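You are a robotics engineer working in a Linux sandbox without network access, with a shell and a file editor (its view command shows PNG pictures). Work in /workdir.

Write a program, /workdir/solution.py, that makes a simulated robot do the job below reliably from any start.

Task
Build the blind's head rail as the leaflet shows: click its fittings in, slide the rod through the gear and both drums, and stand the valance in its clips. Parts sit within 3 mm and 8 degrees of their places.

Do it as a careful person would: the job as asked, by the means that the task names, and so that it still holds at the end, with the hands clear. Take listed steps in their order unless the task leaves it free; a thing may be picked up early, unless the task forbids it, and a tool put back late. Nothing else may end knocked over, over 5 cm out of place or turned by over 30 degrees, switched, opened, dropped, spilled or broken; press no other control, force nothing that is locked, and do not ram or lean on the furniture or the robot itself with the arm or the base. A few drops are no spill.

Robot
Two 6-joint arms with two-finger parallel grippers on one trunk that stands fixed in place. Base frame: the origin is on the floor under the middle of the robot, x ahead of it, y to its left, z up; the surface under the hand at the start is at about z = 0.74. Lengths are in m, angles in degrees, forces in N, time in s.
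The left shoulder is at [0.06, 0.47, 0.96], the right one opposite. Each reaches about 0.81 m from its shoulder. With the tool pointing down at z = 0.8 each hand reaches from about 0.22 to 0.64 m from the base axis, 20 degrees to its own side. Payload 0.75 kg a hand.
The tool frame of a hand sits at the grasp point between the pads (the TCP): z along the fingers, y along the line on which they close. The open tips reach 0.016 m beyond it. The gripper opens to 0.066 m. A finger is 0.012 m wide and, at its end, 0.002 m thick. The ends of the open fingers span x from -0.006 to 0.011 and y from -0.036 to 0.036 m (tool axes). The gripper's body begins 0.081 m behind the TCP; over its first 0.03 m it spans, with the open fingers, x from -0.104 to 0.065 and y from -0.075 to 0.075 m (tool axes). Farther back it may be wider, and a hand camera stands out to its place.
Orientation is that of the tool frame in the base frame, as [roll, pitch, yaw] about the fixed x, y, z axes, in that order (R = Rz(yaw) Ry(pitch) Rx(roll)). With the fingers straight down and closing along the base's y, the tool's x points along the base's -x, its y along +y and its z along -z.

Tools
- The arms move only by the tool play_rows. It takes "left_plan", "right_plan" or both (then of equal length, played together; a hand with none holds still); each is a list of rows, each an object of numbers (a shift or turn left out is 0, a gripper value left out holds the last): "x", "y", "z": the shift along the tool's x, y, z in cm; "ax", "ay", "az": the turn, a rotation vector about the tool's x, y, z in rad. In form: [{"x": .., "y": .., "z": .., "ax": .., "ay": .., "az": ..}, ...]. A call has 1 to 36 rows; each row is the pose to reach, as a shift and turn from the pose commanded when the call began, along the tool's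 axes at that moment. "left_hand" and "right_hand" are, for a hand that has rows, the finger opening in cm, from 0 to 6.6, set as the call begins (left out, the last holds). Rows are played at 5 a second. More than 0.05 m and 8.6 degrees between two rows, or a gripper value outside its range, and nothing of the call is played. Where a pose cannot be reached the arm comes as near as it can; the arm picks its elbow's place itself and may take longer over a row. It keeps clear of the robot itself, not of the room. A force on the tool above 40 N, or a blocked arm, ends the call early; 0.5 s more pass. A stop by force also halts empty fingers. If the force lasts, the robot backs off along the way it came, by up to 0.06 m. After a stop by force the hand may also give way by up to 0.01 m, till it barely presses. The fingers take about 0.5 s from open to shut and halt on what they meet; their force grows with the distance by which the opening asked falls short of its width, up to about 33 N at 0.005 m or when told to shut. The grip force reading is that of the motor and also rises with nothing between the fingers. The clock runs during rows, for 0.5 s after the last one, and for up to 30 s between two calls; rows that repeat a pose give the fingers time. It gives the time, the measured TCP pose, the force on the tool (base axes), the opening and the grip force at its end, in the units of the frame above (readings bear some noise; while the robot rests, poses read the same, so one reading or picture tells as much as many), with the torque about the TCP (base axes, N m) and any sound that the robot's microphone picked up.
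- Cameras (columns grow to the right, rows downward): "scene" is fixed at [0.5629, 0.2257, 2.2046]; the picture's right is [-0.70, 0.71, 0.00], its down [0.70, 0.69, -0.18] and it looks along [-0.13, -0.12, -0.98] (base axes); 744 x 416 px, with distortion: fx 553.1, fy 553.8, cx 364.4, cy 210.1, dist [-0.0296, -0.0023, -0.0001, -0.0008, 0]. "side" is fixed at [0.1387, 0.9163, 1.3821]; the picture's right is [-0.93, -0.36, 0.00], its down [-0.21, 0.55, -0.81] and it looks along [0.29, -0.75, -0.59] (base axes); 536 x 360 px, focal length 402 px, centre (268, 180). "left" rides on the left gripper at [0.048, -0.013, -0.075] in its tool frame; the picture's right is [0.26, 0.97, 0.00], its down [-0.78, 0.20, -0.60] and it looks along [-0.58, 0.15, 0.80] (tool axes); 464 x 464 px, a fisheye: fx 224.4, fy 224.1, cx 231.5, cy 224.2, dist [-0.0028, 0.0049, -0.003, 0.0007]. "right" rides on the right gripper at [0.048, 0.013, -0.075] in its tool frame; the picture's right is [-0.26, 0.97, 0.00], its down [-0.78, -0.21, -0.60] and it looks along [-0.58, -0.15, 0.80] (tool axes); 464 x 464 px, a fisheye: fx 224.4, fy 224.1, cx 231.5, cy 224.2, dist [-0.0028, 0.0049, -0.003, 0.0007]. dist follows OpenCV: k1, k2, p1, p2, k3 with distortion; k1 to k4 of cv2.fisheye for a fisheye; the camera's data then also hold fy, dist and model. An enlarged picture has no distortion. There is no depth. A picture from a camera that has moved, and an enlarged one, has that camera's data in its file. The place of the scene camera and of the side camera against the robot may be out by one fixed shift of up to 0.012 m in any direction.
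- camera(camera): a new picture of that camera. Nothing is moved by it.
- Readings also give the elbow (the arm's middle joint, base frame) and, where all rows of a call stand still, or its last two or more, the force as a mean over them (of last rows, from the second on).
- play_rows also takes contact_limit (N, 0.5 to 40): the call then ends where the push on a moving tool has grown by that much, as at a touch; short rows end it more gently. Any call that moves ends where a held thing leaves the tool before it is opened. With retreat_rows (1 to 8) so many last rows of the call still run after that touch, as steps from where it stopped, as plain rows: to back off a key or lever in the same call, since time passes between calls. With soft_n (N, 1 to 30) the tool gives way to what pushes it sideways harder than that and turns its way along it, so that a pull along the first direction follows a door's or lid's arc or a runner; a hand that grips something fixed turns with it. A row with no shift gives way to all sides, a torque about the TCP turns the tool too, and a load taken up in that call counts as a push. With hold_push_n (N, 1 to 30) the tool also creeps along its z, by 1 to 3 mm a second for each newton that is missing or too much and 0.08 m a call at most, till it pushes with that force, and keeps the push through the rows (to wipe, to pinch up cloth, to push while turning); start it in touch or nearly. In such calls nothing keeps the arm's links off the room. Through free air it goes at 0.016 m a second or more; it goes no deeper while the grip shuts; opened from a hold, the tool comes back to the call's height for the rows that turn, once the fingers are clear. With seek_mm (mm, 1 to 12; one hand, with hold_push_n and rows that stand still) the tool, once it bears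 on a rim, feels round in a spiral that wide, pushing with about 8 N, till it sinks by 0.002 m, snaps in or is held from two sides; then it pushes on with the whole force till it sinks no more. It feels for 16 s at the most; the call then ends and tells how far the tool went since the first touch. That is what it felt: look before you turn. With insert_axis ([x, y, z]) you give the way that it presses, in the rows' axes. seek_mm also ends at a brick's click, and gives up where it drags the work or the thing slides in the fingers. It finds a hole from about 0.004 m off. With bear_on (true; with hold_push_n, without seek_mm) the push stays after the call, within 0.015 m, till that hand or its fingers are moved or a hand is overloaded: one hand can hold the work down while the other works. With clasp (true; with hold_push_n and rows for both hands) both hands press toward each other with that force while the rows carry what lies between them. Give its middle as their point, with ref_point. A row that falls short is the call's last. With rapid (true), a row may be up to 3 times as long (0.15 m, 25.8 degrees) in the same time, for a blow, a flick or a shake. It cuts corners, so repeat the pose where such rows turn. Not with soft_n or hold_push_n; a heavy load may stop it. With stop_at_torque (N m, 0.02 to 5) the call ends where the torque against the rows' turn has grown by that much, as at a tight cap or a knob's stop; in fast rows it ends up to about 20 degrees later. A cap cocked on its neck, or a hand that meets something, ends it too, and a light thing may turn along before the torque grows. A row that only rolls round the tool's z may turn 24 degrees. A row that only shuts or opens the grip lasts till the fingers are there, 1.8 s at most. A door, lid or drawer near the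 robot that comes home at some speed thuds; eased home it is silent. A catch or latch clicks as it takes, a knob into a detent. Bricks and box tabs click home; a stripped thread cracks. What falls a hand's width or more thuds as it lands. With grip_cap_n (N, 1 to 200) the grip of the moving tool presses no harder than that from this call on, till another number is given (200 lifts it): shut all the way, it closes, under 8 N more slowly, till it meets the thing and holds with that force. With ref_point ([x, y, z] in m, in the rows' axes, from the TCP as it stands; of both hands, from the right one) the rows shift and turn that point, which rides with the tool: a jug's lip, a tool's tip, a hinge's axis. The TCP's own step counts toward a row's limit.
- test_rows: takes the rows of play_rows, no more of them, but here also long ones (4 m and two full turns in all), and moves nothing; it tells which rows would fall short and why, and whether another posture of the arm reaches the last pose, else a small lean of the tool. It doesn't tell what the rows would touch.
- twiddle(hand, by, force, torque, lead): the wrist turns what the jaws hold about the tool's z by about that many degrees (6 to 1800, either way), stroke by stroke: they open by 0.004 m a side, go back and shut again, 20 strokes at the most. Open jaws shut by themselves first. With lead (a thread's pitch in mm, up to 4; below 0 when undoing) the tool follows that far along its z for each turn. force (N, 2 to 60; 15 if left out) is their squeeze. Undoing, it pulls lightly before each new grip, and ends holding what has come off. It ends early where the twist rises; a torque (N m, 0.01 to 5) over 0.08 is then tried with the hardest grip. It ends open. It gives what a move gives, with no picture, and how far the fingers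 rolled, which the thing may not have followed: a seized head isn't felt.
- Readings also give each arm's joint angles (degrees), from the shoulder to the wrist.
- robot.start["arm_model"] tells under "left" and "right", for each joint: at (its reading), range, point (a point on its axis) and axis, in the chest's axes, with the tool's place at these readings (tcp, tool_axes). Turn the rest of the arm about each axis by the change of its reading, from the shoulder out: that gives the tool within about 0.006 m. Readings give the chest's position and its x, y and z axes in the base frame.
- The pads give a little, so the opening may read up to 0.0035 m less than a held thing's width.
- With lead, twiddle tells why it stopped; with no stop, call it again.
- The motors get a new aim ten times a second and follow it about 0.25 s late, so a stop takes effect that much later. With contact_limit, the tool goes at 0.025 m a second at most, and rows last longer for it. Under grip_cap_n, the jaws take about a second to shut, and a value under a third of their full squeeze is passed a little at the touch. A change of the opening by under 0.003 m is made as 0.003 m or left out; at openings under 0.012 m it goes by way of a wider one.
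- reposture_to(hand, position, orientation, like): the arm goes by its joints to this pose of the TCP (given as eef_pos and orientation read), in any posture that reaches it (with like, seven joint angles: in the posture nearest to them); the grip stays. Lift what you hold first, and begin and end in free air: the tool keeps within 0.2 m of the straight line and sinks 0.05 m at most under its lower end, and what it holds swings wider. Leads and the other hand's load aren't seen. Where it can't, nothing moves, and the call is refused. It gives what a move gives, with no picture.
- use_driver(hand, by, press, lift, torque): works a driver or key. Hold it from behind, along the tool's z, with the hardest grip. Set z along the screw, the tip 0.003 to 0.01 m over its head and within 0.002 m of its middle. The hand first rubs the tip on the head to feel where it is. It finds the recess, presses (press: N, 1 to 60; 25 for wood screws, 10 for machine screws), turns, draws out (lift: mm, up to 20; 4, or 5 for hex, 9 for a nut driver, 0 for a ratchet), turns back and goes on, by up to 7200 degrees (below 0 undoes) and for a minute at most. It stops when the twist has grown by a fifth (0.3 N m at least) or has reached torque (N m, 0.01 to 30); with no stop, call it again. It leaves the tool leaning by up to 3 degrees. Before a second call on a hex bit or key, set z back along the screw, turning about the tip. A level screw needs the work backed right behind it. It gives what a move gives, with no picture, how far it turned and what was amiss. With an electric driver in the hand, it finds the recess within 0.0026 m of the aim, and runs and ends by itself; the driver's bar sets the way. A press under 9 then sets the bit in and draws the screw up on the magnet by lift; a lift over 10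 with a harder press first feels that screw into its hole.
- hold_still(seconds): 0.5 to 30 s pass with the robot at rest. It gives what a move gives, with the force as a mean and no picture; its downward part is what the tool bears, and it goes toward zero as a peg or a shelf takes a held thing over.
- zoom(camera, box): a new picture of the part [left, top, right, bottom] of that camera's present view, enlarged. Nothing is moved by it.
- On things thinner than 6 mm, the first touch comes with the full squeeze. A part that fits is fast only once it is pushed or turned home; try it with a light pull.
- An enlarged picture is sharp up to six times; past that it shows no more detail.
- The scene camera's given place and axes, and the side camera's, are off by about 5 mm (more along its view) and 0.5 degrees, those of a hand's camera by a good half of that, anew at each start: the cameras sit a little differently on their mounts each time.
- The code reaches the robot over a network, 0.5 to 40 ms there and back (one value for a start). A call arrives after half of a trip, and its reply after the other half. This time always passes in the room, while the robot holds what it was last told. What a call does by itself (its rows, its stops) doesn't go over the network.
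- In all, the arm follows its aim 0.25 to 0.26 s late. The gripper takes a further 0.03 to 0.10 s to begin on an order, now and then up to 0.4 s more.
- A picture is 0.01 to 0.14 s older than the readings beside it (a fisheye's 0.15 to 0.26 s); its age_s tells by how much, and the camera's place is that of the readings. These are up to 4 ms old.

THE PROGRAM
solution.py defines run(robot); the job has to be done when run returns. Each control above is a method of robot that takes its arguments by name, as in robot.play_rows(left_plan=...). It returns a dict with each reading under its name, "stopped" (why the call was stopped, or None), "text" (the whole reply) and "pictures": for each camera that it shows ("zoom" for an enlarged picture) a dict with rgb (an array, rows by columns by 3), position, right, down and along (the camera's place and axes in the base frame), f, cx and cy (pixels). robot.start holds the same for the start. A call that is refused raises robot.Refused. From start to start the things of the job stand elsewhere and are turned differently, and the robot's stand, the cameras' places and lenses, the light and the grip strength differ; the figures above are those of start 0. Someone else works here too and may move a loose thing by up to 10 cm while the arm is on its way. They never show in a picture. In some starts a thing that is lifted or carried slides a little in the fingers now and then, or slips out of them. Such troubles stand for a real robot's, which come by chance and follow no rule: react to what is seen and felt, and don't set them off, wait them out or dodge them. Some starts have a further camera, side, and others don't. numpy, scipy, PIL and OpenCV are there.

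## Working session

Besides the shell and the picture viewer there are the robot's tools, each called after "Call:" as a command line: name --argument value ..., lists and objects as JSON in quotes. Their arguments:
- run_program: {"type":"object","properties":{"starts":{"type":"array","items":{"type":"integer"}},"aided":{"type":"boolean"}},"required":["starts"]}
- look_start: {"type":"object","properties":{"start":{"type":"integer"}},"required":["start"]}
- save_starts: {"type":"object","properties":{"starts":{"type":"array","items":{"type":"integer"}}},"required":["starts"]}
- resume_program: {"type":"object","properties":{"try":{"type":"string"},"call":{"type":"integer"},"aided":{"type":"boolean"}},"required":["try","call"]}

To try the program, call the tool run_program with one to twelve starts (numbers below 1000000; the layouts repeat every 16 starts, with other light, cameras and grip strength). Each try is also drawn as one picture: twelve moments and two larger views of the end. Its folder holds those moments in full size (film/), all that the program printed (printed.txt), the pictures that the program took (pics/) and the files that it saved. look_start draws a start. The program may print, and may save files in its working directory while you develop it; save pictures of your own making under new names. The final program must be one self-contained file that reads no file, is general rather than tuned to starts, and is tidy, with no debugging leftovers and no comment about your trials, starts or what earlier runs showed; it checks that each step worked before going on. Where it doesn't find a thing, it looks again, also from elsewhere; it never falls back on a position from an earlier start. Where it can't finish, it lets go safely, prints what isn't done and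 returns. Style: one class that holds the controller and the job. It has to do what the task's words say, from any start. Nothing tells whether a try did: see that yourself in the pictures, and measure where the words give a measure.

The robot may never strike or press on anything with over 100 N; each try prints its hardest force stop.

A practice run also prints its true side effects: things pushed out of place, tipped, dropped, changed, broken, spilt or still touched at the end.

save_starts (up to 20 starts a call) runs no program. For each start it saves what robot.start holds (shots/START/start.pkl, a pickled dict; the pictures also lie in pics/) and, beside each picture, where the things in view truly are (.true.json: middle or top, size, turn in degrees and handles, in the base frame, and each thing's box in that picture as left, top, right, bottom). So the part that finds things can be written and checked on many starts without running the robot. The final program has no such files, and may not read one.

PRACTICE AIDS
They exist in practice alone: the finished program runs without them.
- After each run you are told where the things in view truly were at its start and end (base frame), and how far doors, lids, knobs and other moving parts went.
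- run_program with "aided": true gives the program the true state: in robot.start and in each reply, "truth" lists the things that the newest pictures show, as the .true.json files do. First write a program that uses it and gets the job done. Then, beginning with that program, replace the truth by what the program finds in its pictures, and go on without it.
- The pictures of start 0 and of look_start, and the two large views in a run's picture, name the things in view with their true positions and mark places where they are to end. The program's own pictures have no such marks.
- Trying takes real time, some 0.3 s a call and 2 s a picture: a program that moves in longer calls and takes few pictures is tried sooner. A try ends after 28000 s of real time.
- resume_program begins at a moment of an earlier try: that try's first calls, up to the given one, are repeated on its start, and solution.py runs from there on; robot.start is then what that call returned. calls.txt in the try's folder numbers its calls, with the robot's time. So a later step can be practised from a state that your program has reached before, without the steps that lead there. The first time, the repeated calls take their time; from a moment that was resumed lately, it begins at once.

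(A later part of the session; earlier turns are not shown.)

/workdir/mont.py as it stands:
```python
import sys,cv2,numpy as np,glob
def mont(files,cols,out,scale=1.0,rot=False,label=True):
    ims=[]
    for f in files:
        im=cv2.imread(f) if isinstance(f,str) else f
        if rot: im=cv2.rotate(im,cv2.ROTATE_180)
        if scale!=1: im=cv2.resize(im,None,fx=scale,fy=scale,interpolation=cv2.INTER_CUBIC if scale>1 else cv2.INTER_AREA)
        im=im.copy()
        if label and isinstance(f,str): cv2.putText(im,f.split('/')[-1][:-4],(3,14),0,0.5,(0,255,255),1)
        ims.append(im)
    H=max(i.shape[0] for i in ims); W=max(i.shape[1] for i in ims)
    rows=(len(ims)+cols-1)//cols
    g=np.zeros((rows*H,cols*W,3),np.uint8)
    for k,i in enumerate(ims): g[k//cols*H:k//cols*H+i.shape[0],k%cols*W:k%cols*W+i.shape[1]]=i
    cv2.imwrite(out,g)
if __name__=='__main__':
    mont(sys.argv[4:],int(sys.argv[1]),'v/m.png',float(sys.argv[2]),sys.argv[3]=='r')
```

View /workdir/runs/034_start71/film.png

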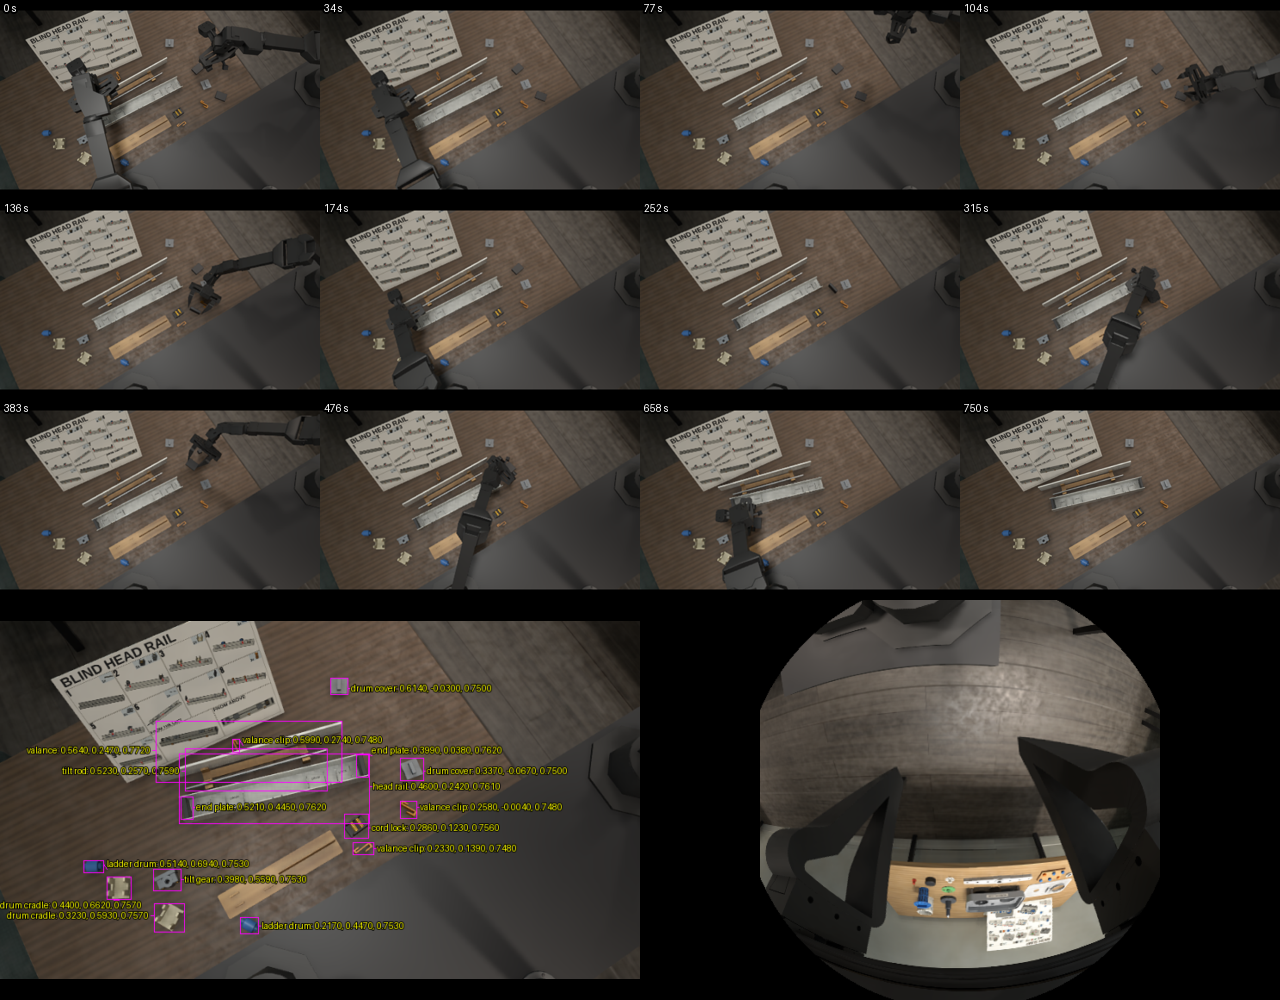

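```bash
cd /workdir && cat ovm.py; cat rawlib.py; head -c 1500 runs/034_start71/calls.log; ls runs/034_start71/raw | head -100 | tr '\n' ' '
```

```text
import sys,cv2
from mont import mont
run=sys.argv[1]; size=int(sys.argv[2]); cols=int(sys.argv[3]); ims=[]
for n in sys.argv[4:]:
    crop=n.endswith('c'); n=n.rstrip('c')
    im=cv2.imread(f'runs/{run}/raw/{int(n[1:]):04d}.png' if n[0]=='r' else f'runs/{run}/ov/{int(n):03d}.jpg')
    if crop: h,w=im.shape[:2]; im=im[h//4:3*h//4,w//4:3*w//4]
    im=cv2.resize(im,(size,size*im.shape[0]//im.shape[1]),interpolation=cv2.INTER_AREA if im.shape[1]>size else cv2.INTER_CUBIC); cv2.putText(im,n,(3,14),0,0.5,(0,255,255),1); ims.append(im)
mont(ims,cols,'v/m.png')
from dev import *
exec(open('/workdir/dbg.py').read())
class Dummy: t=0; n=0
class Q(J):
    save_pics=False
    def log(s,*a):
        if getattr(s,'verbose',0): print(*a)
def raw(run,n):
    j=Q.__new__(Q); j.robot=Dummy(); j.restore(f'runs/{run}/raw/{n:04d}.pkl'); p,node=j.shot
    p=dict(p,rgb=cv2.imread(f'runs/{run}/raw/{n:04d}.png')[...,::-1].copy()); return j,p,node
def ck(run,name):
    j=Q.__new__(Q); j.robot=Dummy(); j.restore(f'runs/{run}/ck_{name}.pkl'); return j
np.set_printoptions(precision=2,suppress=True,linewidth=200)
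--- 1 reposture_to
time: 0.7
left_eef_pos: [0.4092, 0.3825, 1.0812]
left_orientation: [179.6, -1.1, 180.0]
left_contact_force: [-2.3, 1.0, -1.6]
left_wrist_torque: [-0.06, -0.08, -0.03]
left_grip_width: 0.0659
left_finger_force: 0.0
left_joint angles: [14.2, 1.0, 0.0, 84.8, -0.1, 95.4, 14.1]
left_elbow: [0.1231, 0.454, 1.2591]
right_eef_pos: [0.3483, -0.0493, 1.0063]
right_orientation: [-179.0, -0.7, -179.7]
right_contact_force: [-1.5, -1.9, -1.2]
right_wrist_torque: [0.03, -0.08, 0.01]
right_grip_width: 0.0659
right_finger_force: 0.1
right_joint angles: [55.6, 33.6, 0.0, 50.9, 0.1, 96.8, 55.2]
right_elbow: [0.1822, -0.292, 1.177]
chest position: [-0.0001, -0.0001, 0.96]
chest axes: [[1.0, 0.0, 0.0], [0.0, 1.0, 0.0], [0.0, 0.0, 1.0]]
--- 2 reposture_to
time: 1.4
left_eef_pos: [0.4092, 0.3825, 1.0812]
left_orientation: [179.6, -1.1, 180.0]
left_contact_force: [-2.1, 1.6, -1.3]
left_wrist_torque: [-0.07, -0.07, -0.03]
left_grip_width: 0.0659
left_finger_force: 0.0
left_joint angles: [14.2, 1.0, 0.0, 84.8, -0.1, 95.4, 14.1]
left_elbow: [0.1231, 0.454, 1.2591]
right_eef_pos: [0.3478, -0.0502, 1.0063]
right_orientation: [-178.8, -0.9, -179.7]
right_contact_force: [-3.6, -5.3, -1.5]
right_wrist_torque: [0.05, -0.07, 0.01]
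right_grip_width: 0.0659
right_finger_force: 0.1
right_joint angles: [55.6, 33.6, 0.0, 50.9, 0.1, 97.0, 55.2]
right_elbow: [0.1822, -0.292, 1.177]
chest position: [-0.0001, -0.0001, 0.96]
chest axes: [[1.0, 0.0, 0.0], [0.0, 1.0, 0.0], [0.0, 0.0, 1.0]]
--- 3 play_r0006.png 0007.png 0008.png 0009.png 0010.png 0011.png 0012.png 0013.png 0014.png 0016.pkl 0016.png 0018.pkl 0018.png 0020.pkl 0020.png 0022.pkl 0022.png 0024.pkl 0024.png 0029.pkl 0029.png 0031.pkl 0031.png 0033.pkl 0033.png 0035.pkl 0035.png 0037.pkl 0037.png 0039.pkl 0039.png 0044.pkl 0044.png 0047.pkl 0047.png 0056.pkl 0056.png 0061.pkl 0061.png 0063.pkl 0063.png 0065.pkl 0065.png 0071.pkl 0071.png 0080.pkl 0080.png 0084.pkl 0084.png 0092.pkl 0092.png 0094.pkl 0094.png 0104.pkl 0104.png 0113.pkl 0113.png 0115.pkl 0115.png 0117.pkl 0117.png 0124.pkl 0124.png 0130.pkl 0130.png 0144.pkl 0144.png 0151.png 0152.png 0153.png 0154.png 0155.png 0156.png 0157.png 0158.png 0159.png 0162.pkl 0162.png 0167.pkl 0167.png 0170.pkl 0170.png 0180.pkl 0180.png 0195.pkl 0195.png 0196.pkl 0196.png 0197.pkl 0197.png 0198.pkl 0198.png 0203.pkl 0203.png 0217.pkl 0217.png 0218.pkl 0218.png 0219.pkl 0219.png 
```

```bash
cd /workdir && cat src/d_shapes.py
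```

```text
# ---------------------------------------------------------------- the gripper (mm, in the tool's frame)

TABLE = 0.74
OPEN = 0.066
DROP = 0.004                    # how far a thing may fall, where the fingers would meet the table before it does
CRUISE = TABLE + 0.075          # the height at which the hand and its load pass over the work
TIP = shift(3.8, 0, 15.6)       # the middle between the fingertips


def finger_pieces():
    """The finger on the +y side of the shut gripper."""
    def corners(x, z, outer):
        return [(x, 0.098 * (15.65 - z) - 0.1, z), (x, outer, z)]

    front, back = corners(19.2, -38.5, 25.7), corners(-22.9, -44.6, 28.5)
    knuckle = [p for a in np.arange(24) * math.pi / 12 for p in corners(21.1 + 7.8 * math.sin(a), 7.8 * math.cos(a) - 51.3, 24.2)]
    root = front + corners(-22.9, -44.6, 24.2) + corners(-26.3, -56, 24.2) + corners(21.1, -56, 24.2)
    return [np.vstack([box((-1.4, 9.0), (-0.1, 0.02), (15.65,)), front, back]), np.array(knuckle), np.array(root)]


def hand_probes():
    """Points on the hand's surface: their places, how they move with the opening, and the room that each needs."""
    rows = []
    for depth in (0, 2, 4.5, 7, 10, 13, 16, 20, 24, 28, 33, 38, 44, 50, 57, 65, 74, 85):
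        x0, x1, y0, y1 = (np.interp(depth, (0, 54, 62, 85), side) for side in
                          ((-2, -21.5, -26, -27), (9.5, 21, 29, 27), (0, 5.3, 6, 6), (0.8, 26, 26, 24)))
        xs = np.linspace(x0, x1, 5)
        ring = [(x, y1) for x in xs] + [(x, y0) for x in xs[::2]] + [(x, (y0 + y1) / 2) for x in (x0, x1)]
        rows += [(x, side * y, 15.65 - depth, side / 2, max(depth - 25, 0) * 0.06) for x, y in ring for side in (1, -1)]
    body = [box(np.linspace(-27, 27, 4), np.linspace(-75, 75, 11), (-81,)), box((-27, 27), (-75, -38, 0, 38, 75), (-105,)),
            box((43, 54, 65), (-24, -8, 8, 24), (-73, -90)), box((-104, -85, -66, -47), (-21, 0, 21), (-94, -125)),
            box((-35, 35), (-35, 35), (-140, -175, -215))]
    rows = np.array(rows + [(*point, 0, 5) for point in np.vstack(body)])
    return Record(points=rows[:, :3] * MM, spread=rows[:, 3:4] * Y, room=rows[:, 4] * MM)


def hand_points(tool, opening):
    return apply(tool, HAND.points + HAND.spread * opening)


def hand_room(tool, opening, obstacles, care=1.0):
    """How much room the hand has to spare in this pose."""
    points = hand_points(tool, opening)
    return (np.minimum(clearance(points, obstacles), points[:, 2] - TABLE + 1.5 * MM) - care * HAND.room).min()


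FINGERS = [solid([mirrored(piece, 1, side) for piece in finger_pieces()]) for side in (1, -1)]
FINGER_ROOTS = [solid([box((-24, 19), (-side * 6, side * 22), (-81, -54))], spacing=20) for side in (1, -1)]
PALM = solid([box((-27, 30), (-75, 75), (-110, -80))], spacing=20)
HAND = hand_probes()
ARM_BASES = [barrel([(835, 112), (960, 112)], side * 470, 60, 16)[:, ::-1] for side in (1, -1)]      # with the room they need
PLATFORM = solid([box((-200, 185), (-605, 605), (780, 835)), *ARM_BASES], spacing=50)


# ---------------------------------------------------------------- the kit (mm; x along the rail, z up)

def both_ways(piece, x=-1, y=1):
    return [piece, mirrored(piece, x, y)]


def rail_pieces():
    ribs = (-220.6, -205.2, -187.2, -157.1, -121.8, -77.7, 77.7, 121.8, 150.1, 186.3, 205.2, 220.6)
    nubs = [x + side * 10.9 for x in (-139, 0, 139) for side in (1, -1)]
    return ([box((-222, 222), (-28.5, 28.5), (0, 1.9))] + both_ways(box((-222, 222), (26.1, 28.5), (0, 39.8)), 1, -1)
            + [box((x - 1, x + 1), (-15.1, 15.1), (1.9, 7.5)) for x in ribs]
            + [box((x - 1.5, x + 1.5), (-28.5, -26.1), (39.8, 42.5)) for x in nubs])


def rest_pieces():
    blocks = [((-13, 63), (0, 6)), ((-12.9, 8.6), (6, 16)), ((-12.9, -5.3), (6, 22.2)), ((5.3, 8.6), (6, 22.2)),
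              ((33.4, 39.4), (6, 25.8)), ((47.3, 53.4), (6, 25.8))]
    return [box((-110, 110), (15.2, 35), (0, 6))] + [p for ys, zs in blocks for p in both_ways(box((110, 130), ys, zs))]


def board_pieces():
    return ([box((-150, 150), (-30, 30), (0, 6)), box((-6, 144), (0, 1.8), (6, 40))]
            + [box((x - 12.5, x + 12.5), (y - 0.8, y + 0.8), (6, 8.6)) for x in (-115, -40) for y in (-12.8, 12.8)])


def cradle_pieces():
    post = prism((15, 20), [(7.55, 3.2), (20.1, 3.2), (20.1, 34.6), (11, 34.6), (7.55, 24.7)])
    return ([box((-20, 20), (-25, 25), (0, 3.2))] + both_ways(box((15, 20), (-7.55, 7.55), (3.2, 13.4)))
            + both_ways(post) + both_ways(mirrored(post, 1, -1)))


def clip_pieces():
    span = (-7.9, 7.9)
    return [prism(span, [(-3, 0), (0, 4.1), (0, 42), (-1.4, 42), (-3, 40.4)]), box(span, (0, 6.4), (38.2, 42)),
            prism(span, [(3.3, 38.2), (6.4, 38.2), (6.4, 26.1), (4.6, 26.1), (3.3, 28.6)]), box(span, (-13.1, -3), (0, 4.1)),
            prism(span, [(-13.1, 4.1), (-10, 4.1), (-10, 16.2), (-12, 21.2), (-13.1, 21.2)])]


def resting_poses(body, twins):
    """The poses in which the body can lie on a level top, the steadiest first."""
    cells = np.random.default_rng(0).uniform(body.low, body.high, (4000, 3))
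    middle = cells[piece_depths(body, cells).min(1) < 0].mean(0)
    planes, found = ConvexHull(body.corners).equations, []
    for plane in planes[np.argsort(-(planes[:, :3] @ middle + planes[:, 3]))]:
        down = plane[:3]
        if any((twin[:3, :3] @ down) @ other[2, :3] < -0.97 for _, other in found for twin in twins):
            continue
        forth = unit(np.cross(Y if abs(down[1]) < 0.8 else Z, -down))
        frame = pose((0, 0, -plane[3]), [forth, np.cross(-down, forth), -down])
        corners = apply(frame, body.corners)
        foot = ConvexHull(corners[corners[:, 2] < 0.01 * MM, :2]).equations
        margin = -(foot[:, :2] @ apply(frame, middle)[:2] + foot[:, 2]).max()
        if margin > 0.8 * MM:
            frame[:2, 3] = -apply(frame, body.centre)[:2]
            found.append((margin / apply(frame, middle)[2], frame))
    return [frame for _, frame in sorted(found, key=lambda one: -one[0])]


def kind(name, pieces, tint, fillet=0.0, spacing=1.0, twins=(), rolls=False, count=1, rests=None, usual=1, steady=1):
    """A kind of thing. Its twins are the turns about its middle that leave it looking the same.

    Of its rests, the first `usual` are those in which it is mostly found, and the first `steady` are fit to put it down in.
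    """
    body = solid(pieces, fillet, spacing)
    twins = [np.eye(4)] + [pose(body.centre) @ turn(axis, 180) @ pose(-body.centre) for axis in twins]
    return Record(name=name, body=body, tint=np.float32(tint), twins=twins, rolls=rolls, count=count, usual=usual,
                  steady=steady, long=body.radius > 0.1, rests=rests or resting_poses(body, twins))


# A tint is a list of shades: (brightness, red, blue) against the table in logarithms, then their spreads.
WHITE = [(0.6, -0.13, 0.09, 0.4, 0.05, 0.07)]
GREY = [(0.4, -0.18, 0.16, 0.35, 0.05, 0.06)]
CREAM = [(0.67, -0.1, -0.01, 0.3, 0.04, 0.06)]
BLUE = [(0.0, -0.58, 0.52, 0.45, 0.2, 0.16)]
WOOD = [(0.4, 0.065, -0.16, 0.25, 0.04, 0.08), (-0.35, 0.2, -0.38, 0.3, 0.05, 0.1)]
BLACK = [(-0.25, -0.125, 0.125, 0.35, 0.05, 0.06), (-1.15, -0.04, 0.06, 0.3, 0.08, 0.1)]
BRASS = [(0.1, 0.04, -0.6, 0.5, 0.07, 0.2)]
ORANGE = [(0.4, 0.01, -0.18, 0.25, 0.035, 0.06), (0.5, 0.14, -0.32, 0.25, 0.06, 0.2), (-0.1, 0.29, -0.7, 0.3, 0.05, 0.18),
          (-0.85, 0.41, -1.0, 0.35, 0.08, 0.22)]

LEVEL = [np.eye(4)]
RAIL = kind('head rail', rail_pieces(), WHITE, 0.3, 1.5, rests=LEVEL)
REST = kind('rest', rest_pieces(), WOOD, 0.0, 1.5, rests=LEVEL)
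BOARD = kind('board', board_pieces(), WOOD, 0.0, 1.5, rests=LEVEL)
LEAFLET = kind('leaflet', [prism((-210, 210), [(0, 0), (148, 257), (149, 256.4), (1, 0)])], WHITE, 0.0, 3.0, rests=LEVEL)
ROD = kind('tilt rod', [barrel([(-176, 1.5), (-168, 3.2), (168, 3.2), (176, 1.5)], sides=16)], GREY, 0.0, 1.5,
           rolls=True, rests=[shift(z=3)])
VALANCE = kind('valance', [box((-225, 225), (-3, 3), (0, 52))], WHITE, 0.3, 1.5, (Z,), rests=LEVEL)
GEAR = kind('tilt gear', [box((-13, 13), (-25, 25), (0, 8.4)), barrel([(-13, 13), (13, 13)], 0, 20.6)]
            + both_ways(box((-11.2, 11.2), (10.7, 22.8), (8.4, 28.8)), 1, -1), GREY, 0.8, twins=(Z,), steady=2)
LOCK = kind('cord lock', [box((-16, 16), (-25, 25), (0, 8.3))] + both_ways(box((12.3, 16), (-20, 20), (8.3, 31.7)))
            + both_ways(barrel([(-12.3, 4.8), (12.3, 4.8)], 8.1, 23.6, 16), 1, -1), BLACK + BRASS, 0.5, twins=(Z,), steady=3)
CRADLE = kind('drum cradle', cradle_pieces(), CREAM, 0.3, twins=(Z,), count=2, steady=3)
DRUM = kind('ladder drum', [barrel([(-20, 7), (20, 7)]), barrel([(-13.5, 11.6), (-12, 13), (12, 13), (13.5, 11.6)])],
            BLUE, twins=(X, Y, Z), rolls=True, count=2, rests=[shift(z=13), shift(z=20) @ turn(Y, 90)])
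COVER = kind('drum cover', [box((-21, 21), (-22, 22), (7.3, 9.7)), box((-4.9, 4.9), (-14.7, 14.7), (9.7, 19.8))]
             + both_ways(prism((15, 20), [(-9.2, 7.3), (9.2, 7.3), (-7, 0), (7, 0)])), GREY, 0.3, twins=(Z,), count=2)
PLATE = kind('end plate', [box((-5.5, 5.5), (-25.5, 25.5), (0, 36.7))], BLACK, 0.3, twins=(X, Y, Z), count=2, steady=3)
PLATE.rests.insert(1, PLATE.rests[0] @ PLATE.twins[3])
CLIP = kind('valance clip', clip_pieces(), ORANGE, 0.2, 0.7, count=3, usual=2, steady=2)
CLIP.rests.sort(key=lambda rest: -abs(rest[2, 0]))
FITTINGS = [GEAR, LOCK, CRADLE, DRUM, COVER, PLATE, CLIP]


# ---------------------------------------------------------------- how the parts can be held, and where they go

def grips(kind, pinches):
    """All ways to hold a thing, from pinches given as (middle, closing axis, width, cost).

    Each way has the tool's pose in the thing's frame, with the fingertips a little past the pinch's middle.
    It costs more if a finger that strays a little would snag on the thing.
    """
    found = {}
    for middle, axis, width, cost in pinches:
        for twin, side, angle in itertools.product(kind.twins, (1, -1), np.arange(0, 360, 7.5)):
            closing = side * twin[:3, :3] @ axis
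            forth = rotation(closing * angle * DEG) @ np.roll(axis, 1)
            tool = pose(apply(twin, np.array(middle) * MM) + 3 * MM * forth,
                        np.array([np.cross(closing, forth), closing, forth]).T) @ inverse(TIP)
            points = hand_points(tool, width * MM)
            if piece_depths(kind.body, points).min() > -0.5 * MM:
                strays = [points + 2.5 * MM * way for way in (*np.eye(3), *-np.eye(3)) if not way @ axis]
                snags = piece_depths(kind.body, np.vstack(strays)).min() < -0.5 * MM
                found[tuple(np.round(tool, 4).flat)] = tool, width * MM, cost + 2 * snags
    tools, widths, costs = map(np.array, zip(*found.values()))
    return Record(tools=tools, widths=widths, costs=costs, twists=np.zeros((len(tools), 3)))


def twisted(ways):
    """These grips with the fingers askew on the thing: not fit for placing it exactly, but they reach more."""
    rows = []
    for tool, width, cost in zip(ways.tools, ways.widths, ways.costs):
        for roll, degrees in itertools.product((1, 2), (-38, -26, -16, -8, 8, 16, 26, 38)):
            twist, span = np.roll(tool[:3, 1], roll) * degrees * DEG, (width + 0.01 * math.sin(abs(degrees) * DEG)) / math.cos(degrees * DEG)
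            if span < OPEN - 5 * MM:
                rows.append((nudge(tool @ TIP, (0, 0, 0, *twist)) @ inverse(TIP), span, cost + 2 + abs(degrees) / 8, twist @ tool[:3, :3]))
    return Record(**dict(zip(('tools', 'widths', 'costs', 'twists'), map(np.array, zip(*rows)))))


GEAR.grips = grips(GEAR, [((0, 0, 14), X, 26, 0), ((0, 0, 27), X, 26, 0.6), ((0, 0, 19), Y, 45.6, 0)])
LOCK.grips = grips(LOCK, [((0, 0, 18), X, 32, 0), ((0, 0, 26), X, 32, 0.4), ((0, 0, 4.2), Y, 50, 1)])
CRADLE.grips = grips(CRADLE, [((0, 0, 11), X, 40, 0), ((0, 13, 20), X, 40, 0.7), ((0, 14.5, 28), X, 40, 1.2),
                              ((17.5, 0, 18), Y, 40.2, 2)])
DRUM.grips = grips(DRUM, [((0, 0, 0), Y, 26, 0), ((4.5, 0, 0), Y, 26, 0.5), ((0, 0, 0), X, 40, 2)])
COVER.grips = grips(COVER, [((0, 0, 16), X, 9.8, 0), ((0, 0, 16), Y, 29.4, 0.3), ((0, 0, 18), X, 9.8, 0.8), ((0, 0, 18), Y, 29.4, 1),
                            ((0, 0, 8.5), Y, 44, 1.5), ((0, 0, 6), X, 42, 2)])
PLATE.grips = grips(PLATE, [((0, 0, 22), X, 11, 0), ((0, 0, 30), X, 11, 0.4), ((0, 0, 18.35), Y, 51, 0.3),
                            ((1.5, 0, 22), Y, 51, 0), ((0, 0, 18.35), Z, 36.7, 0.5)])
CLIP.grips = grips(CLIP, [((0, 1.7, 34), Y, 9.4, 0), ((2, 1.7, 36), Y, 9.4, 0.3), ((-2, 1.7, 36), Y, 9.4, 0.3),
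                          ((0, -6.55, 11), Y, 13.1, 1), ((0, -1, 21), Z, 42, 2)])
VALANCE.grips = grips(VALANCE, [((x, 0, 45), Y, 6, x / 60) for x in (24, 45, 66)])
RAIL.grips = grips(RAIL, [((x, -27.3, 34), Y, 2.4, abs(x) / 60) for x in (-90, -60, -30, 30, 60, 90)])


def rod_grips(places, rolls, leans, depths):
    """Ways to hold the rod from above, with the hand leaning toward its rear end and the fingertips so far past its axis."""
    ways = np.array(list(itertools.product(places, rolls, leans, depths)))
    tools = [shift(x) @ turn(X, roll) @ turn(Y, -lean) @ DOWN @ shift(z=depth) @ inverse(TIP) for x, roll, lean, depth in ways]
    return Record(tools=np.array(tools), widths=np.full(len(ways), 6 * MM), twists=np.zeros((len(ways), 3)),
                  costs=np.abs(ways[:, 0] + 25) / 100 + max(depths) - ways[:, 3])


ROD.grips = rod_grips((0, -25, -50), range(-45, 46, 15), range(0, 46, 5), (4, 2, 1))


def presses(spots, ways=range(0, 360, 30)):
    """Poses in which the shut fingers press down on these spots of the rail, leaning in these ways."""
    turns = [turn(Z, way) @ turn(Y, lean) @ turn(Z, yaw) @ DOWN for way in ways for lean in range(0, 46, 9) for yaw in range(0, 360, 15)]
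    return np.array([shift(x, y, z + 5.2 * abs(tool[2, 0])) @ tool @ inverse(TIP) for x, y, z in spots for tool in turns])


# The rail is held down by the right cover's knob, or by its floor near the right end.
RAIL_HOLDS = presses([(99.8, 0, 50.4), (213, 0, 1.9), (193, 0, 1.9), (193, 16, 1.9), (211, 18, 1.9)], range(-90, 1, 15))
ROD_PUSHES = np.array([turn(X, roll) @ turn(Y, -lean) @ turn(Z, 90 * side) @ DOWN @ shift(0, 3 * side, 6.5) @ inverse(TIP)
                       for roll in range(-30, 31, 5) for lean in (5, 10, 15) for side in (1, -1)])      # from its rear end
ROD_TIP, ROD_AXIS = 176, 23.7
HOLES = (-185, -120, 80)        # where the holes of the gear and of the drums begin along the rail
SLOTS = [(ROD, REST, shift(0, 0, 19)), (VALANCE, REST, shift(0, 43.3, 6)), (VALANCE, RAIL, shift(0, -35, 5.7))]
ON_FIN = [shift(x, 0.9, 6) @ turn(Z, yaw) @ shift(y=-1.9) for x in range(15, 130, 18) for yaw in (0, 180)]     # for clips
FIN_GATES = ((34, -2), (8, 0))
DRUM_DROP = 5                   # a drum is let go this far above its seat, which leaves the fingers more room


def leaflet_steps():
    """Each step has a kind of thing, its seat on the rail, and the gates on its way down to there.

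    A gate is a narrow gap: how high above its seat the thing is when it gets there, and how far aside it should be.
    """
    inside = ((37, 0), (4.5, 0))
    rows = [('the', GEAR, (-172.2, 0, 3), inside), ('the', LOCK, (168.2, 0, 3), inside)]
    for kind, z, gates in ((CRADLE, 3, inside), (DRUM, 23.8, ((16, 0),)), (COVER, 30.6, ((7, 0),))):
        rows += [('the left', kind, (-99.8, 0, z), gates), ('the right', kind, (99.8, 0, z), gates)]
    rows += [('the', ROD, (-24, 0, ROD_AXIS), ()), ('the left', PLATE, (-213, 0, 3), inside), ('the right', PLATE, (213, 0, 3), inside)]
    rows += [(which, CLIP, (x, -28.5, 1.6), ((38, -2), (13, 0))) for which, x in (('the left', -139), ('the middle', 0), ('the right', 139))]
    rows += [('the', VALANCE, (0, -35, 5.7), ((38, -3), (17, 0.5)))]
    return [Record(name=f'{which} {kind.name}', kind=kind, seat=shift(*place), gates=gates, clicks=kind not in (DRUM, ROD, VALANCE))
            for which, kind, place, gates in rows]


STEPS = leaflet_steps()
```

```bash
cd /workdir && sed -n '/221.6 c80 INSERT/,/288.3 c118/p' runs/034_start76/log.txt | cut -c1-170; sed -n '/567.6 c246 INSERT/,/629.7/p' runs/034_start76/log.txt | cut -c1-170;  sed -n '/682.4 c312 INSERT/,/713.8/p' runs/034_start76/log.txt | cut -c1-170; grep -n SWEEP src/*
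```

```text
 221.6 c80 INSERT plat on rail release26 z [-1.3 -0.  -9.9]
 227.4 c82   look18 rail71[0.7 0.4 0. ] plat60[ 0.  -0.  -0.1] crad62 crad68 gear60
 229.7 c84   look19 plat59[ 0.1  0.  -0.1] rail46[ 0.2 -0.1  0.7] clip74 crad57
 235.1 c88   sink 4 [-1.9  0.6  8.8] -> [-0.6  0.5  3.7 -0.3  0.2  0. ] 0.7
 235.1 c88   offset [-0.5 -0.6 34.7] [-0.2 -0.3  0. ]
 240.2 c89   offset [-0.1  1.2 33.1] [-0.3 -0.3 -0. ]
 241.9 c91   SHIFT plat held [ 5.8  0.1 -1.  -0.3 18.3  0.2]
 241.9 c91   look20 plat60[-0.3 -0.   0.3] rail44[ 1.7  0.1 -0.2] clip75 crad47
 249.3 c95   sink 4 [ 3.   0.3 28.9] -> [ 9.3  0.  18.4 -0.7 -2.2 -0. ] 0.7
 249.3 c95   offset [ 0.1  9.2 17.3] [ 2.1 -0.7 -0. ]
 250.8 c97   SHIFT plat held [  8.2   0.2 -12.1  -0.4  25.7  -0.1]
 250.8 c97   look21 plat61[-0.1  0.   0.1] rail67[ 1.3 -1.2  0.2] clip75
 260.1 c101   sink 4 [-1.6  1.3 24.6] -> [13.6 -3.3 21.3 -0.3 -3.3 -0.3] 0.7
 260.1 c101   offset [ 3.3 13.2 19.8] [ 3.3 -0.4 -0.3]
 261.8 c103   SHIFT rail  [ 9.7 -4.7 -0.  -0.  -0.  -0.8]
 261.8 c103   look22 plat10[0. 0. 0.] rail39[ 0.1 -0.  -0.1] clip55 vala12
 266.2 c105   sink 2 [-2.8  3.4 21.5] -> [11.6 -2.3 19.9 -0.6 -3.3 -0.1] 0.7
 266.2 c105   offset [ 3.3 11.2 18.5] [ 3.3 -0.5 -0.1]
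 267.7 c107   SHIFT rail  [ 9.6 -0.2 -0.  -0.  -0.  -0.2]
 267.7 c107   look23 plat11[0. 0. 0.] rail63[-0.1 -0.1  0.1] clip62 vala24
 271.7 c109   sink 2 [-4.4 -2.6 19.5] -> [12.7 -3.1 18.8 -0.4 -3.  -0.1] 0.7
 271.7 c109   offset [ 1.7 12.4 17.4] [ 3.  -0.4 -0.1]
 273.2 c111   SHIFT plat held [-2.5  0.3 -8.6  0.1 31.6  1. ]
 273.2 c111   SHIFT rail  [ 6.1 -2.2  0.  -0.   0.  -1.5]
 273.2 c111   look24 plat53[-0.8  0.1 -0.2] rail63[-0.  0.  0.] clip84 vala12
 283.5 c115 STOP stopped in row 26 (left hand): the arm was blocked (hand on something outside); the commanded pose is now the measured one
 284.2 c116 TROUBLE the left arm was stopped: stopped in row 26 (left hand): the arm was blocked (hand on something outside); the commanded pose is now the measured one
 288.3 c118 PUT plat [369.4  12.1 765.8]
 567.6 c246 INSERT plat on rail release26 z [  0.2  -0.1 -10. ]
 577.6 c249   look45 rail69[-2.   0.5  0.3] plat63[ 0.1 -0.  -0.1] crad64 rest30 crad67
 579.9 c251   look46 plat56[ 0.1  0.  -0. ] rail54[0.4 0.  0.4] clip12 crad61 rest13
 584.5 c254   sink 3 [-1.4 -0.  10.5] -> [-0.3 -0.5  3.5  0.2  0.  -0.4] 0.71
 584.5 c254   offset [ 0.5 -0.2 34.5] [-0.   0.2 -0.4]
 584.5 c254   offset [ 0.5 -0.2 34.5] [-0.   0.2 -0.4]
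 586.4 c256   SHIFT plat held [ 4.2  0.  -1.7  0.  19.1  0.4]
 586.4 c256   look47 plat58[0. 0. 0.] rail50[0.7 0.1 0.1] clip9 rod13 rest9
 592.8 c259   sink 3 [ 1.8 -0.3 28.8] -> [11.2 -1.1 21.7 -0.3 -2.7 -0.3] 0.71
 592.8 c259   offset [ 0.3 10.8 20.6] [ 2.7 -0.1 -0.3]
 594.3 c261   look48 plat15[-0. -0.  0.] rail66[ 4.8 -0.7  0.5] clip7 rod10 rest2
 600.8 c265   sink 4 [ 3.2 -0.1 21.2] -> [11.1 -1.9 19.9 -0.  -2.6 -0.3] 0.71
 600.8 c265   offset [ 1.1 10.8 18.9] [ 2.6  0.2 -0.3]
 602.3 c267   look49 plat15[0. 0. 0.] rail69[ 4.2 -0.4  0. ] clip7 rod11 rest5
 606.3 c269   sink 2 [ 2.1  0.1 19.9] -> [10.2 -1.2 18.9 -0.1 -2.5 -0.2] 0.71
 606.3 c269   offset [ 1.5 10.  17.9] [ 2.5  0.1 -0.2]
 607.8 c271   look50 plat18[-0. -0.  0.] rail68[ 3.8 -0.4  0. ] clip5 rod14 vala32
 614.0 c275   sink 4 [ 1.  -1.9 18.8] -> [ 9.6 -1.9 18.1 -0.2 -2.4 -0.4] 0.71
 614.0 c275   offset [-0.3  9.4 17.1] [ 2.4  0.  -0.4]
 615.5 c277   look51 plat17[ 0.  0. -0.] rail70[ 4.1 -0.3  0.3] rod17 clip11 vala8
 619.3 c279   sink 2 [ 1.4  0.1 18. ] -> [ 8.4 -1.5 17.4 -0.2 -1.9 -0.2] 0.71
 619.3 c279   offset [ 0.5  7.  16.3] [ 2.   0.  -0.2]
 620.8 c281   look52 plat15[0. 0. 0.] rail69[ 3.8 -0.8  0.2] rod13 vala4 clip2
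 625.9 c284   sink 3 [-1.7  0.1 17.5] -> [ 8.1 -1.5 17.   0.  -2.  -0.1] 0.71
 625.9 c284   offset [ 0.4  9.1 15.9] [ 2.   0.3 -0.1]
 625.9 c284 TROUBLE the end plate does not go in
 629.7 c286 PUT plat [409.5 120.1 740. ]
 682.4 c312 INSERT plat on rail release26 z [  0.2  -0.  -10. ]
 692.5 c315   look56 rail72[-0.7 -1.  -0. ] plat65[ 0.1 -0.  -0.1] crad63 rod75 rest84
 694.8 c317   look57 plat64[ 0.1  0.  -0. ] rail63[-1.1  0.2 -0.5] vala84
 697.0 c318   sink 1 [ 0.2 -0.3 11.3] -> [-0.6  0.5  0.3  0.3  0.4 -0.4] 0.64
 697.0 c318   offset [-0.3 -0.6 31.2] [-0.4  0.2 -0.4]
 697.0 c318   offset [-0.3 -0.6 31.2] [-0.4  0.2 -0.4]
 698.8 c320   look58 plat61[0. 0. 0.] rail70[-1.1  0.  -0.1]
 704.3 c324   sink 4 [ 0.1 -0.5  9.9] -> [-1.5  0.   1.6  0.1  0.2 -0.2] 0.58
 704.3 c324   offset [ 0.3 -1.4  0.5] [-0.2  0.1 -0.2]
 706.2 c325   bear 22 [ 0.1  0.3 -0.8  0.  -0.1 -0. ]
 709.0 c327   SOUND heard: snap
 709.0 c327   bear 30 [-0.2  0.1 -1.6  0.  -0.  -0. ]
 711.3 c329   fingers 25.7 -> 25.7
 713.8 c331   look59 rail64[-0.9  0.4  0.3] plat65[-1.8 -0.   0.2] clip12 vala89
src/m_class.py:9:SWEEP = 2.5 * np.sin(np.linspace(0, 2 * math.pi, 21))               # mm across a gap, while bearing on its rim
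src/r_job.py:44:                self.trace(arm, [goal(feel[0], across, height - 6) for across in SWEEP], thing.frame[:3, 3])
```

```bash
cd /workdir && cat src/q_moves.py src/m_class.py; sed -n '/^def clearance/,/^$/p' src/a_geom.py;  sed -n '/^def piece_depths/,/^$/p' src/a_geom.py
```

```text
    # ------------------------------------------------------------ moving about

    def other(self, arm):
        return self.arms[arm.side > 0]

    def moving_points(self, arm, tool):
        """Points on the hand and on what it holds, with the tool in this pose."""
        points = hand_points(tool, arm.width)
        if arm.held:
            body = arm.held.kind.body
            points = np.vstack([points, apply(tool @ arm.held.frame, np.vstack([body.corners, body.points[::12]]))])
        return points

    def raised(self, arm, tool):
        """This pose of the tool, lifted to the cruising height."""
        return pose(max(CRUISE - self.moving_points(arm, tool)[:, 2].min(), 0) * Z) @ tool

    def travel(self, arm, goal, opening=None):
        """Swings the arm to these joint readings, with the shoulder lifted wherever the way would be too low."""
        if arm.bearing or self.moving_points(arm, self.place(arm))[:, 2].min() < CRUISE - 0.012:
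            self.rise(arm)
        way, obstacles = goal - arm.joints, self.obstacles([arm.held])
        count = math.ceil(np.abs(way / (np.array([3.2, 3.2, 4, 6, 6, 6.5]) * DEG)).max()) + 2
        shares = np.cumsum(np.minimum(np.minimum(np.arange(count), np.arange(count)[::-1]) + 1, 3))
        path, lifts = arm.joints + way * (shares / shares[-1])[:, None], np.zeros(count)

        def spare(q):
            points = self.moving_points(arm, self.tool_at(arm, q))
            return min(points[:, 2].min() - CRUISE + 0.005, clearance(points, obstacles, 0.03).min() - 0.02)

        least = min(spare(arm.joints), spare(goal), 0) - MM
        for k, q in enumerate(path[:-1]):
            while lifts[k] < 40 * DEG and spare(q - lifts[k] * np.eye(6)[1]) < least:
                lifts[k] += DEG
        path[:-1, 1] -= np.maximum(lifts - 1.5 * DEG * np.abs(np.arange(count) - np.arange(count)[:, None]), 0).max(1)[:-1]
        arm.parked = False
        self.follow(arm, path, opening, rest=2)

    def park(self, arm):
        if not arm.parked:
            self.travel(arm, np.array([75 * arm.side, -30, 115, 0, 95, 0]) * DEG, None if arm.held else OPEN)
            arm.parked = True

    def go_to(self, arm, tool, opening=None, alone=True):
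        """Brings the tool over this pose, at least at the cruising height; if alone, with the other arm out of the way."""
        self.target = tool
        if alone:
            self.park(self.other(arm))
        self.travel(arm, self.joints_for(arm, self.raised(arm, tool)), opening)

    # ------------------------------------------------------------ picking up and putting down

    def rise(self, arm):
        self.glide(arm, self.raised(arm, self.place(arm)), 9 * MM)

    @staticmethod
    def holds(arm):
        return arm.width > max(0.4 * arm.gripped, MM)

    def take_hold(self, arm, thing, tool, width, twist=0 * Z):
        """Comes down around the thing to this pose and shuts the fingers. The thing then rides on the tool."""
        over = apply(self.place(thing), thing.kind.body.corners)[:, 2].max() - hand_points(tool, arm.opening)[:, 2].min()
        self.glide(arm, pose((over + 0.004) * Z) @ tool)
        self.sink(arm, tool, 7 * MM)
        if np.linalg.norm(gap(tool @ TIP, self.place(arm) @ TIP)[:3]) > 1.5 * MM:
            self.glide(arm, tool)
        opening, askew = arm.opening, np.linalg.norm(twist)
        self.set_fingers(arm, 0)
        if not (width - 0.012 * askew) * math.cos(askew) - 4.5 * MM < arm.width < width + 2 * MM + 0.012 * askew:
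            self.set_fingers(arm, opening)
            thing.lost = True
            raise RuntimeError(f'the fingers missed the {thing.kind.name}')
        arm.held, arm.gripped = thing, arm.width
        arm.way_back = Record(arm=arm, frame=self.place(thing), release=opening, tool=tool, tried=False)
        settled = gap(inverse(self.place(arm) @ TIP) @ tool @ TIP, np.eye(4)) * (1, 0, 1, 0, 1, 0) + (0, 0, 0, *(0.7 * twist))
        self.restate(thing, arm, nudge(TIP, settled) @ inverse(tool @ TIP) @ self.place(thing), (0, 0, 0, *(0.4 * twist / DEG)))
        self.loosen(thing, (0.8, 0.3, 0.8, 1, 0.5, 0.4) if thing.kind.long else (1.2, 0.3, 1.2, 1, 4, 1), TIP[:3, 3])

    def grasp(self, thing, leg):
        self.go_to(leg.arm, self.place(thing) @ leg.grip, leg.opening)
        if not self.look(leg.arm, [thing], None if thing.kind.long else self.middle_of(thing))[0]:
            thing.lost = True
            raise RuntimeError(f'the {thing.kind.name} is not where it was')
        self.take_hold(leg.arm, thing, self.place(thing) @ leg.grip, leg.width, leg.twist)

    def check_hold(self, arm):
        if not self.holds(arm):
            raise RuntimeError(f'the {arm.held.kind.name} has slipped from the fingers')

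    def pick(self, thing, leg):
        self.grasp(thing, leg)
        self.rise(leg.arm)
        self.check_hold(leg.arm)
        self.look(leg.arm, [thing], None if thing.kind.long else apply(self.place(leg.arm), TIP[:3, 3]), 0)

    def let_go(self, arm, opening):
        self.set_fingers(arm, opening)
        arm.held = None

    def put_down(self, thing, leg):
        arm = leg.arm
        self.go_to(arm, leg.frame @ inverse(thing.frame))
        self.check_hold(arm)
        self.look(arm, [thing], apply(self.place(arm), TIP[:3, 3]))
        tool = leg.frame @ inverse(thing.frame)
        self.glide(arm, shift(z=25 if thing.kind.long else 8) @ tool)
        self.sink(arm, pose(max(-hand_room(tool, arm.width, []), -1.5 * MM) * Z) @ tool, 4 * MM)
        self.let_go(arm, leg.release)
        self.sighted(thing, arm.camera, leg.frame, (1.5, 1.5, 0.1, 0.1, 0.1, 0.1 / thing.kind.body.radius))
        self.rise(arm)

    def put_back(self, arm):
        """Puts the held thing back as it lay. If the arm can't do that, the hand lets go where it took hold."""
        thing, leg = arm.held, arm.way_back
        if not leg.tried and np.isfinite(self.posture_cost(arm, leg.frame @ inverse(thing.frame))):
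            leg.tried = True
            return self.put_down(thing, leg)
        lowest = apply(leg.tool @ thing.frame, thing.kind.body.corners)[:, 2].min()
        leg.frame = pose(max(TABLE - lowest, 0) * Z) @ leg.tool @ thing.frame
        self.put_down(thing, leg)
        thing.lost = True

    def recover(self):
        """After a trouble: lifts the hands, notes what has left them, and puts back what they still hold."""
        for arm in self.arms:
            if arm.held and not self.holds(arm):
                self.attach(arm.held, None, np.zeros(6))
                arm.held.lost, arm.held = True, None
            self.rise(arm)
        for arm in self.arms:
            if arm.held:
                self.put_back(arm)


# ---------------------------------------------------------------- the job

DOUBT_UNITS = np.repeat([MM, DEG], 3)
JOINT_PLAY = np.array([0.04, 0.04, 0.05, 0.08, 0.08, 0.1]) * DEG
ARM_DOUBT = np.concatenate([np.array([1.6, 0.8, 0.8, 3, 3, 3]) * DEG, JOINT_PLAY, (3, 3, 3, 0.3, 0.3, 0) * DOUBT_UNITS])
FEELERS = [(0, 0), (0, 0), (1, 0), (-1, 0), (0, 1), (0, -1)]        # where to aim, try after try, at a gap
SWEEP = 2.5 * np.sin(np.linspace(0, 2 * math.pi, 21))               # mm across a gap, while bearing on its rim
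# A view is: metres along the rail, reach, height, and the hand's roll, pitch and spin.
CALIBRATION_VIEWS = [(-0.2, 0.42, 0.24, 0, 0, 0), (0, 0.52, 0.19, -20, -15, -130), (-0.1, 0.36, 0.17, 20, -25, -40),
                     (-0.25, 0.5, 0.16, 15, 10, 60), (-0.05, 0.45, 0.18, -15, -20, 150)]


class HeadRailJob:
    """Drives both arms, keeps track of where everything is, and builds the head rail."""

    def __init__(self, robot):
        self.robot, self.clicks, self.mishaps, self.target, self.disturbed = robot, 0, [], DOWN, False
        self.covariance, self.nodes = np.zeros((0, 0)), []
        self.arms = [Record(name=name, side=side, at=self.grow(ARM_DOUBT), errors=np.zeros(18), joints=np.zeros(6),
                            chain=arm_chain(robot.start['arm_model'][name], robot.start['chest position']),
                            drag=FRICTION.copy(), opening=OPEN, held=None, gripped=0, parked=False, bearing=False,
                            finger_views=0, lens=robot.start['pictures'][name])
                     for name, side in (('left', 1), ('right', -1))]
        self.read(robot.start)
        for arm in self.arms:
            mount = inverse(arm.reading) @ camera_pose(robot.start['pictures'][arm.name])
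            arm.camera = self.add_node(mount, arm, (3, 3, 3, 0.3, 0.3, 0.3))
        self.scene = self.add_node(pose(robot.start['pictures']['scene']['position'], np.array([-Y, -X, -Z]).T), None,
                                   (7, 7, 10, 0.5, 0.5, 0.5))
        self.things = [self.add_node(pose((0.35, 0.15, TABLE)), None, np.zeros(6), kind=kind, lost=True, step=None, found=1)
                       for kind in [RAIL, BOARD, REST, LEAFLET, ROD, VALANCE, *FITTINGS] for _ in range(kind.count)]
        self.rail = self.thing_of(RAIL)

    # ------------------------------------------------------------ driving the arms

    def read(self, reply):
        """Takes in a reply's readings; the joint angles are sharpened by the finer reading of the tool's pose."""
        weight = np.array([1 / (0.05 * MM)] * 3 + [1 / (0.04 * DEG)] * 3)
        for arm in self.arms:
            if arm.name + '_eef_pos' in reply:
                axes = Rotation.from_euler('xyz', reply[arm.name + '_orientation'], degrees=True).as_matrix()
                arm.reading = pose(reply[arm.name + '_eef_pos'], axes)
                q = np.array(reply[arm.name + '_joint angles'])[USED_JOINTS] * arm.chain.signs * DEG
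                rates = joint_rates(arm.chain, q, arm.reading[:3, 3]) * weight[:, None]
                miss = gap(arm.reading, forward(arm.chain, q)) * weight
                self.note_joints(arm, q + np.linalg.solve(rates.T @ rates + np.eye(6) * weight[3] ** 2, rates.T @ miss))
                arm.width = reply[arm.name + '_grip_width']
        heard = ' '.join(line for line in reply['text'].splitlines() if line.startswith('heard'))
        self.clicks += heard.count('snap') - heard.count('pop')
        return reply

    def take_over(self, arm):
        """Sets the arm's aim to where it stands, so that the commanded pose is known again."""
        arm.aim = arm.joints - sag(arm.chain, arm.joints)
        arm.command, like = forward(arm.chain, arm.aim), np.zeros(7)
        like[USED_JOINTS] = arm.aim * arm.chain.signs / DEG
        angles = Rotation.from_matrix(arm.command[:3, :3]).as_euler('xyz', degrees=True)
        try:
            self.read(self.robot.reposture_to(hand=arm.name, position=arm.command[:3, 3].tolist(),
                                              orientation=angles.tolist(), like=like.tolist()))
        except self.robot.Refused:
            arm.aim, arm.command = arm.joints, arm.reading

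    def play(self, arm, aims, opening=None):
        """Sends the motors through these joint aims. Raises RuntimeError if the robot stops on the way."""
        steps, aim, command = [], arm.aim, arm.command
        for goal in aims:
            goal = np.clip(goal, arm.chain.low + 0.3 * DEG, arm.chain.high - 0.3 * DEG)
            count = 1
            while True:
                between = [aim + (goal - aim) * (k + 1) / count for k in range(count)]
                frames = [forward(arm.chain, q) for q in between]
                moves = np.array([gap(b, a) for a, b in zip([command] + frames, frames)])
                excess = max(np.linalg.norm(moves[:, :3], axis=1).max() / 0.04,
                             np.linalg.norm(moves[:, 3:], axis=1).max() / (8 * DEG),
                             np.abs(goal - aim).max() / count / (10 * DEG))
                if excess <= 1:
                    break
                count = math.ceil(count * excess)
            steps += zip(between, frames)
            aim, command = goal, frames[-1]
        if opening is not None:
            arm.opening = min(max(opening, 0.0), OPEN)
        while steps:
            rows, back = [], inverse(arm.command)
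            while steps and len(rows) < 36:
                step = gap(back @ steps[0][1], np.eye(4))
                if np.linalg.norm(step[3:]) > 165 * DEG:
                    break
                rows.append(dict(zip(('x', 'y', 'z', 'ax', 'ay', 'az'), (step * (100, 100, 100, 1, 1, 1)).tolist())))
                arm.aim, arm.command = steps.pop(0)
            order = {arm.name + '_plan': rows}
            if opening is not None:
                order[arm.name + '_hand'], opening = float(100 * arm.opening), None
            reply = self.read(self.robot.play_rows(**order))
            stopped = reply['stopped'] or ('out of reach' in reply['text'] and 'out of reach')
            if stopped:
                if 'left the tool' in stopped:
                    arm.gripped = math.inf
                self.take_over(arm)
                raise RuntimeError(f'the {arm.name} arm was stopped: {stopped}')

    def follow(self, arm, path, opening=None, rest=1):
        """Moves through these joint readings, with each aim set ahead by the joint's friction and sag."""
        aims, before, lead, arm.bearing = [], arm.joints, np.zeros(6), False
        for q in path:
            lead = np.clip(lead + 8 * (q - before), -FRICTION, arm.drag)
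            aims.append(q + lead - sag(arm.chain, q))
            before = q
        self.play(arm, aims + aims[-1:] * rest + [aims[-1] - lead], opening)

    def trace(self, arm, tools, point=None, opening=None):
        """Moves the tool through these poses, with most care for one of its points.

        The big joints stick, so those that would hardly move are left at rest and the wrist makes up for them.
        """
        path, start = self.joints_for(arm, np.array(tools)), arm.joints
        short = gap(self.tool_at(arm, np.clip(path[-1], arm.chain.low, arm.chain.high)) @ TIP, tools[-1] @ TIP)[:3]
        if np.linalg.norm(short) > 5 * MM and tools[-1][2, 3] < self.place(arm)[2, 3] - 5 * MM:
            raise RuntimeError(f'the {arm.name} arm does not reach down there')
        rates = joint_rates(arm.chain, path[-1], apply(tools[-1], TIP[:3, 3] if point is None else point))
        idle = (np.arange(6) < 3) & (np.abs(path - start).max(0) * np.linalg.norm(rates[:3], axis=0) < 2 * MM)
        rates *= np.array([1, 1, 0.4, 0.03, 0.03, 0.1])[:, None]
        path[:, ~idle] += (path - start)[:, idle] @ (np.linalg.pinv(rates[:, ~idle]) @ rates[:, idle]).T
        path[:, idle] = start[idle]
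        self.follow(arm, path, opening)
        if path[-1, 1] - start[1] > 1.5 * DEG and abs(path[-1, 1] - arm.joints[1]) < 0.45 * DEG:
            arm.drag[1] = np.clip(arm.drag[1] + 0.5 * (path[-1, 1] - arm.joints[1]), 0.4 * DEG, DEG)

    def glide(self, arm, tool, step=12 * MM, point=None, opening=None):
        """Moves the tool straight to this pose, by this much in each row and gently at the end."""
        here = self.place(arm)
        way = gap(tool, here)
        count = math.ceil(max(np.linalg.norm(way[:3]) / step, np.linalg.norm(way[3:]) / (5 * DEG), 1))
        self.trace(arm, [nudge(here, way * share) for share in (*(np.arange(1, count) / count), 1 - 0.3 / count, 1)], point, opening)

    def sink(self, arm, tool, step, point=None):
        """Lines the tool up over this pose, then lowers it plumb into it."""
        for _ in range(3):
            height = gap(self.place(arm), tool)[2]
            miss = self.joints_for(arm, pose(height * Z) @ tool) - arm.joints
            if np.abs(miss[[0, 2]] * (0.5, 0.4)).max() < 1.5 * MM and abs(miss[5]) < DEG:
                break
            self.trace(arm, [pose(height * Z) @ tool], point)
        heights = np.linspace(height, 0, math.ceil(abs(height) / step) + 1)
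        self.trace(arm, [pose(up * Z) @ tool for up in heights], point)

    def set_fingers(self, arm, opening):
        self.play(arm, [arm.aim] * 3, opening)

    def bear_down(self, arm, force, point):
        """Builds up this downward force at a point, from where the arm stands. It stays till the arm is moved."""
        start = arm.joints - sag(arm.chain, arm.joints)
        torques = -force * joint_rates(arm.chain, arm.joints, point)[2]
        self.play(arm, [start + GIVE * torques * min(k / 5, 1) for k in range(1, 8)])
        arm.bearing = True

    def ease(self, arm):
        self.follow(arm, [arm.joints], rest=0)
def clearance(points, obstacles, most=0.02):
    """How far each point lies from the obstacles, a list of (body, pose), up to a limit."""
    room, low, high = np.full(len(points), most), points.min(0), points.max(0)
    for body, frame in obstacles:
        centre = apply(frame, body.centre)
        if np.linalg.norm(centre - np.clip(centre, low, high)) < body.radius + most:
            local = (points - frame[:3, 3]) @ frame[:3, :3]
            near = ((local > body.low - most) & (local < body.high + most)).all(1)
            if near.any():
                room[near] = np.minimum(room[near], piece_depths(body, local[near]).min(1))
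    return room

def piece_depths(body, points):
    """For each point and piece, how far the point lies outside the piece (below zero: inside)."""
    return np.maximum.reduceat(points @ body.planes[:, :3].T + body.planes[:, 3], body.starts, axis=1)
```

```bash
cd /workdir && python3 ovm.py 034_start76 460 3 r84 r91 r97 r251 r256 r317
```

```text
(no output)
```

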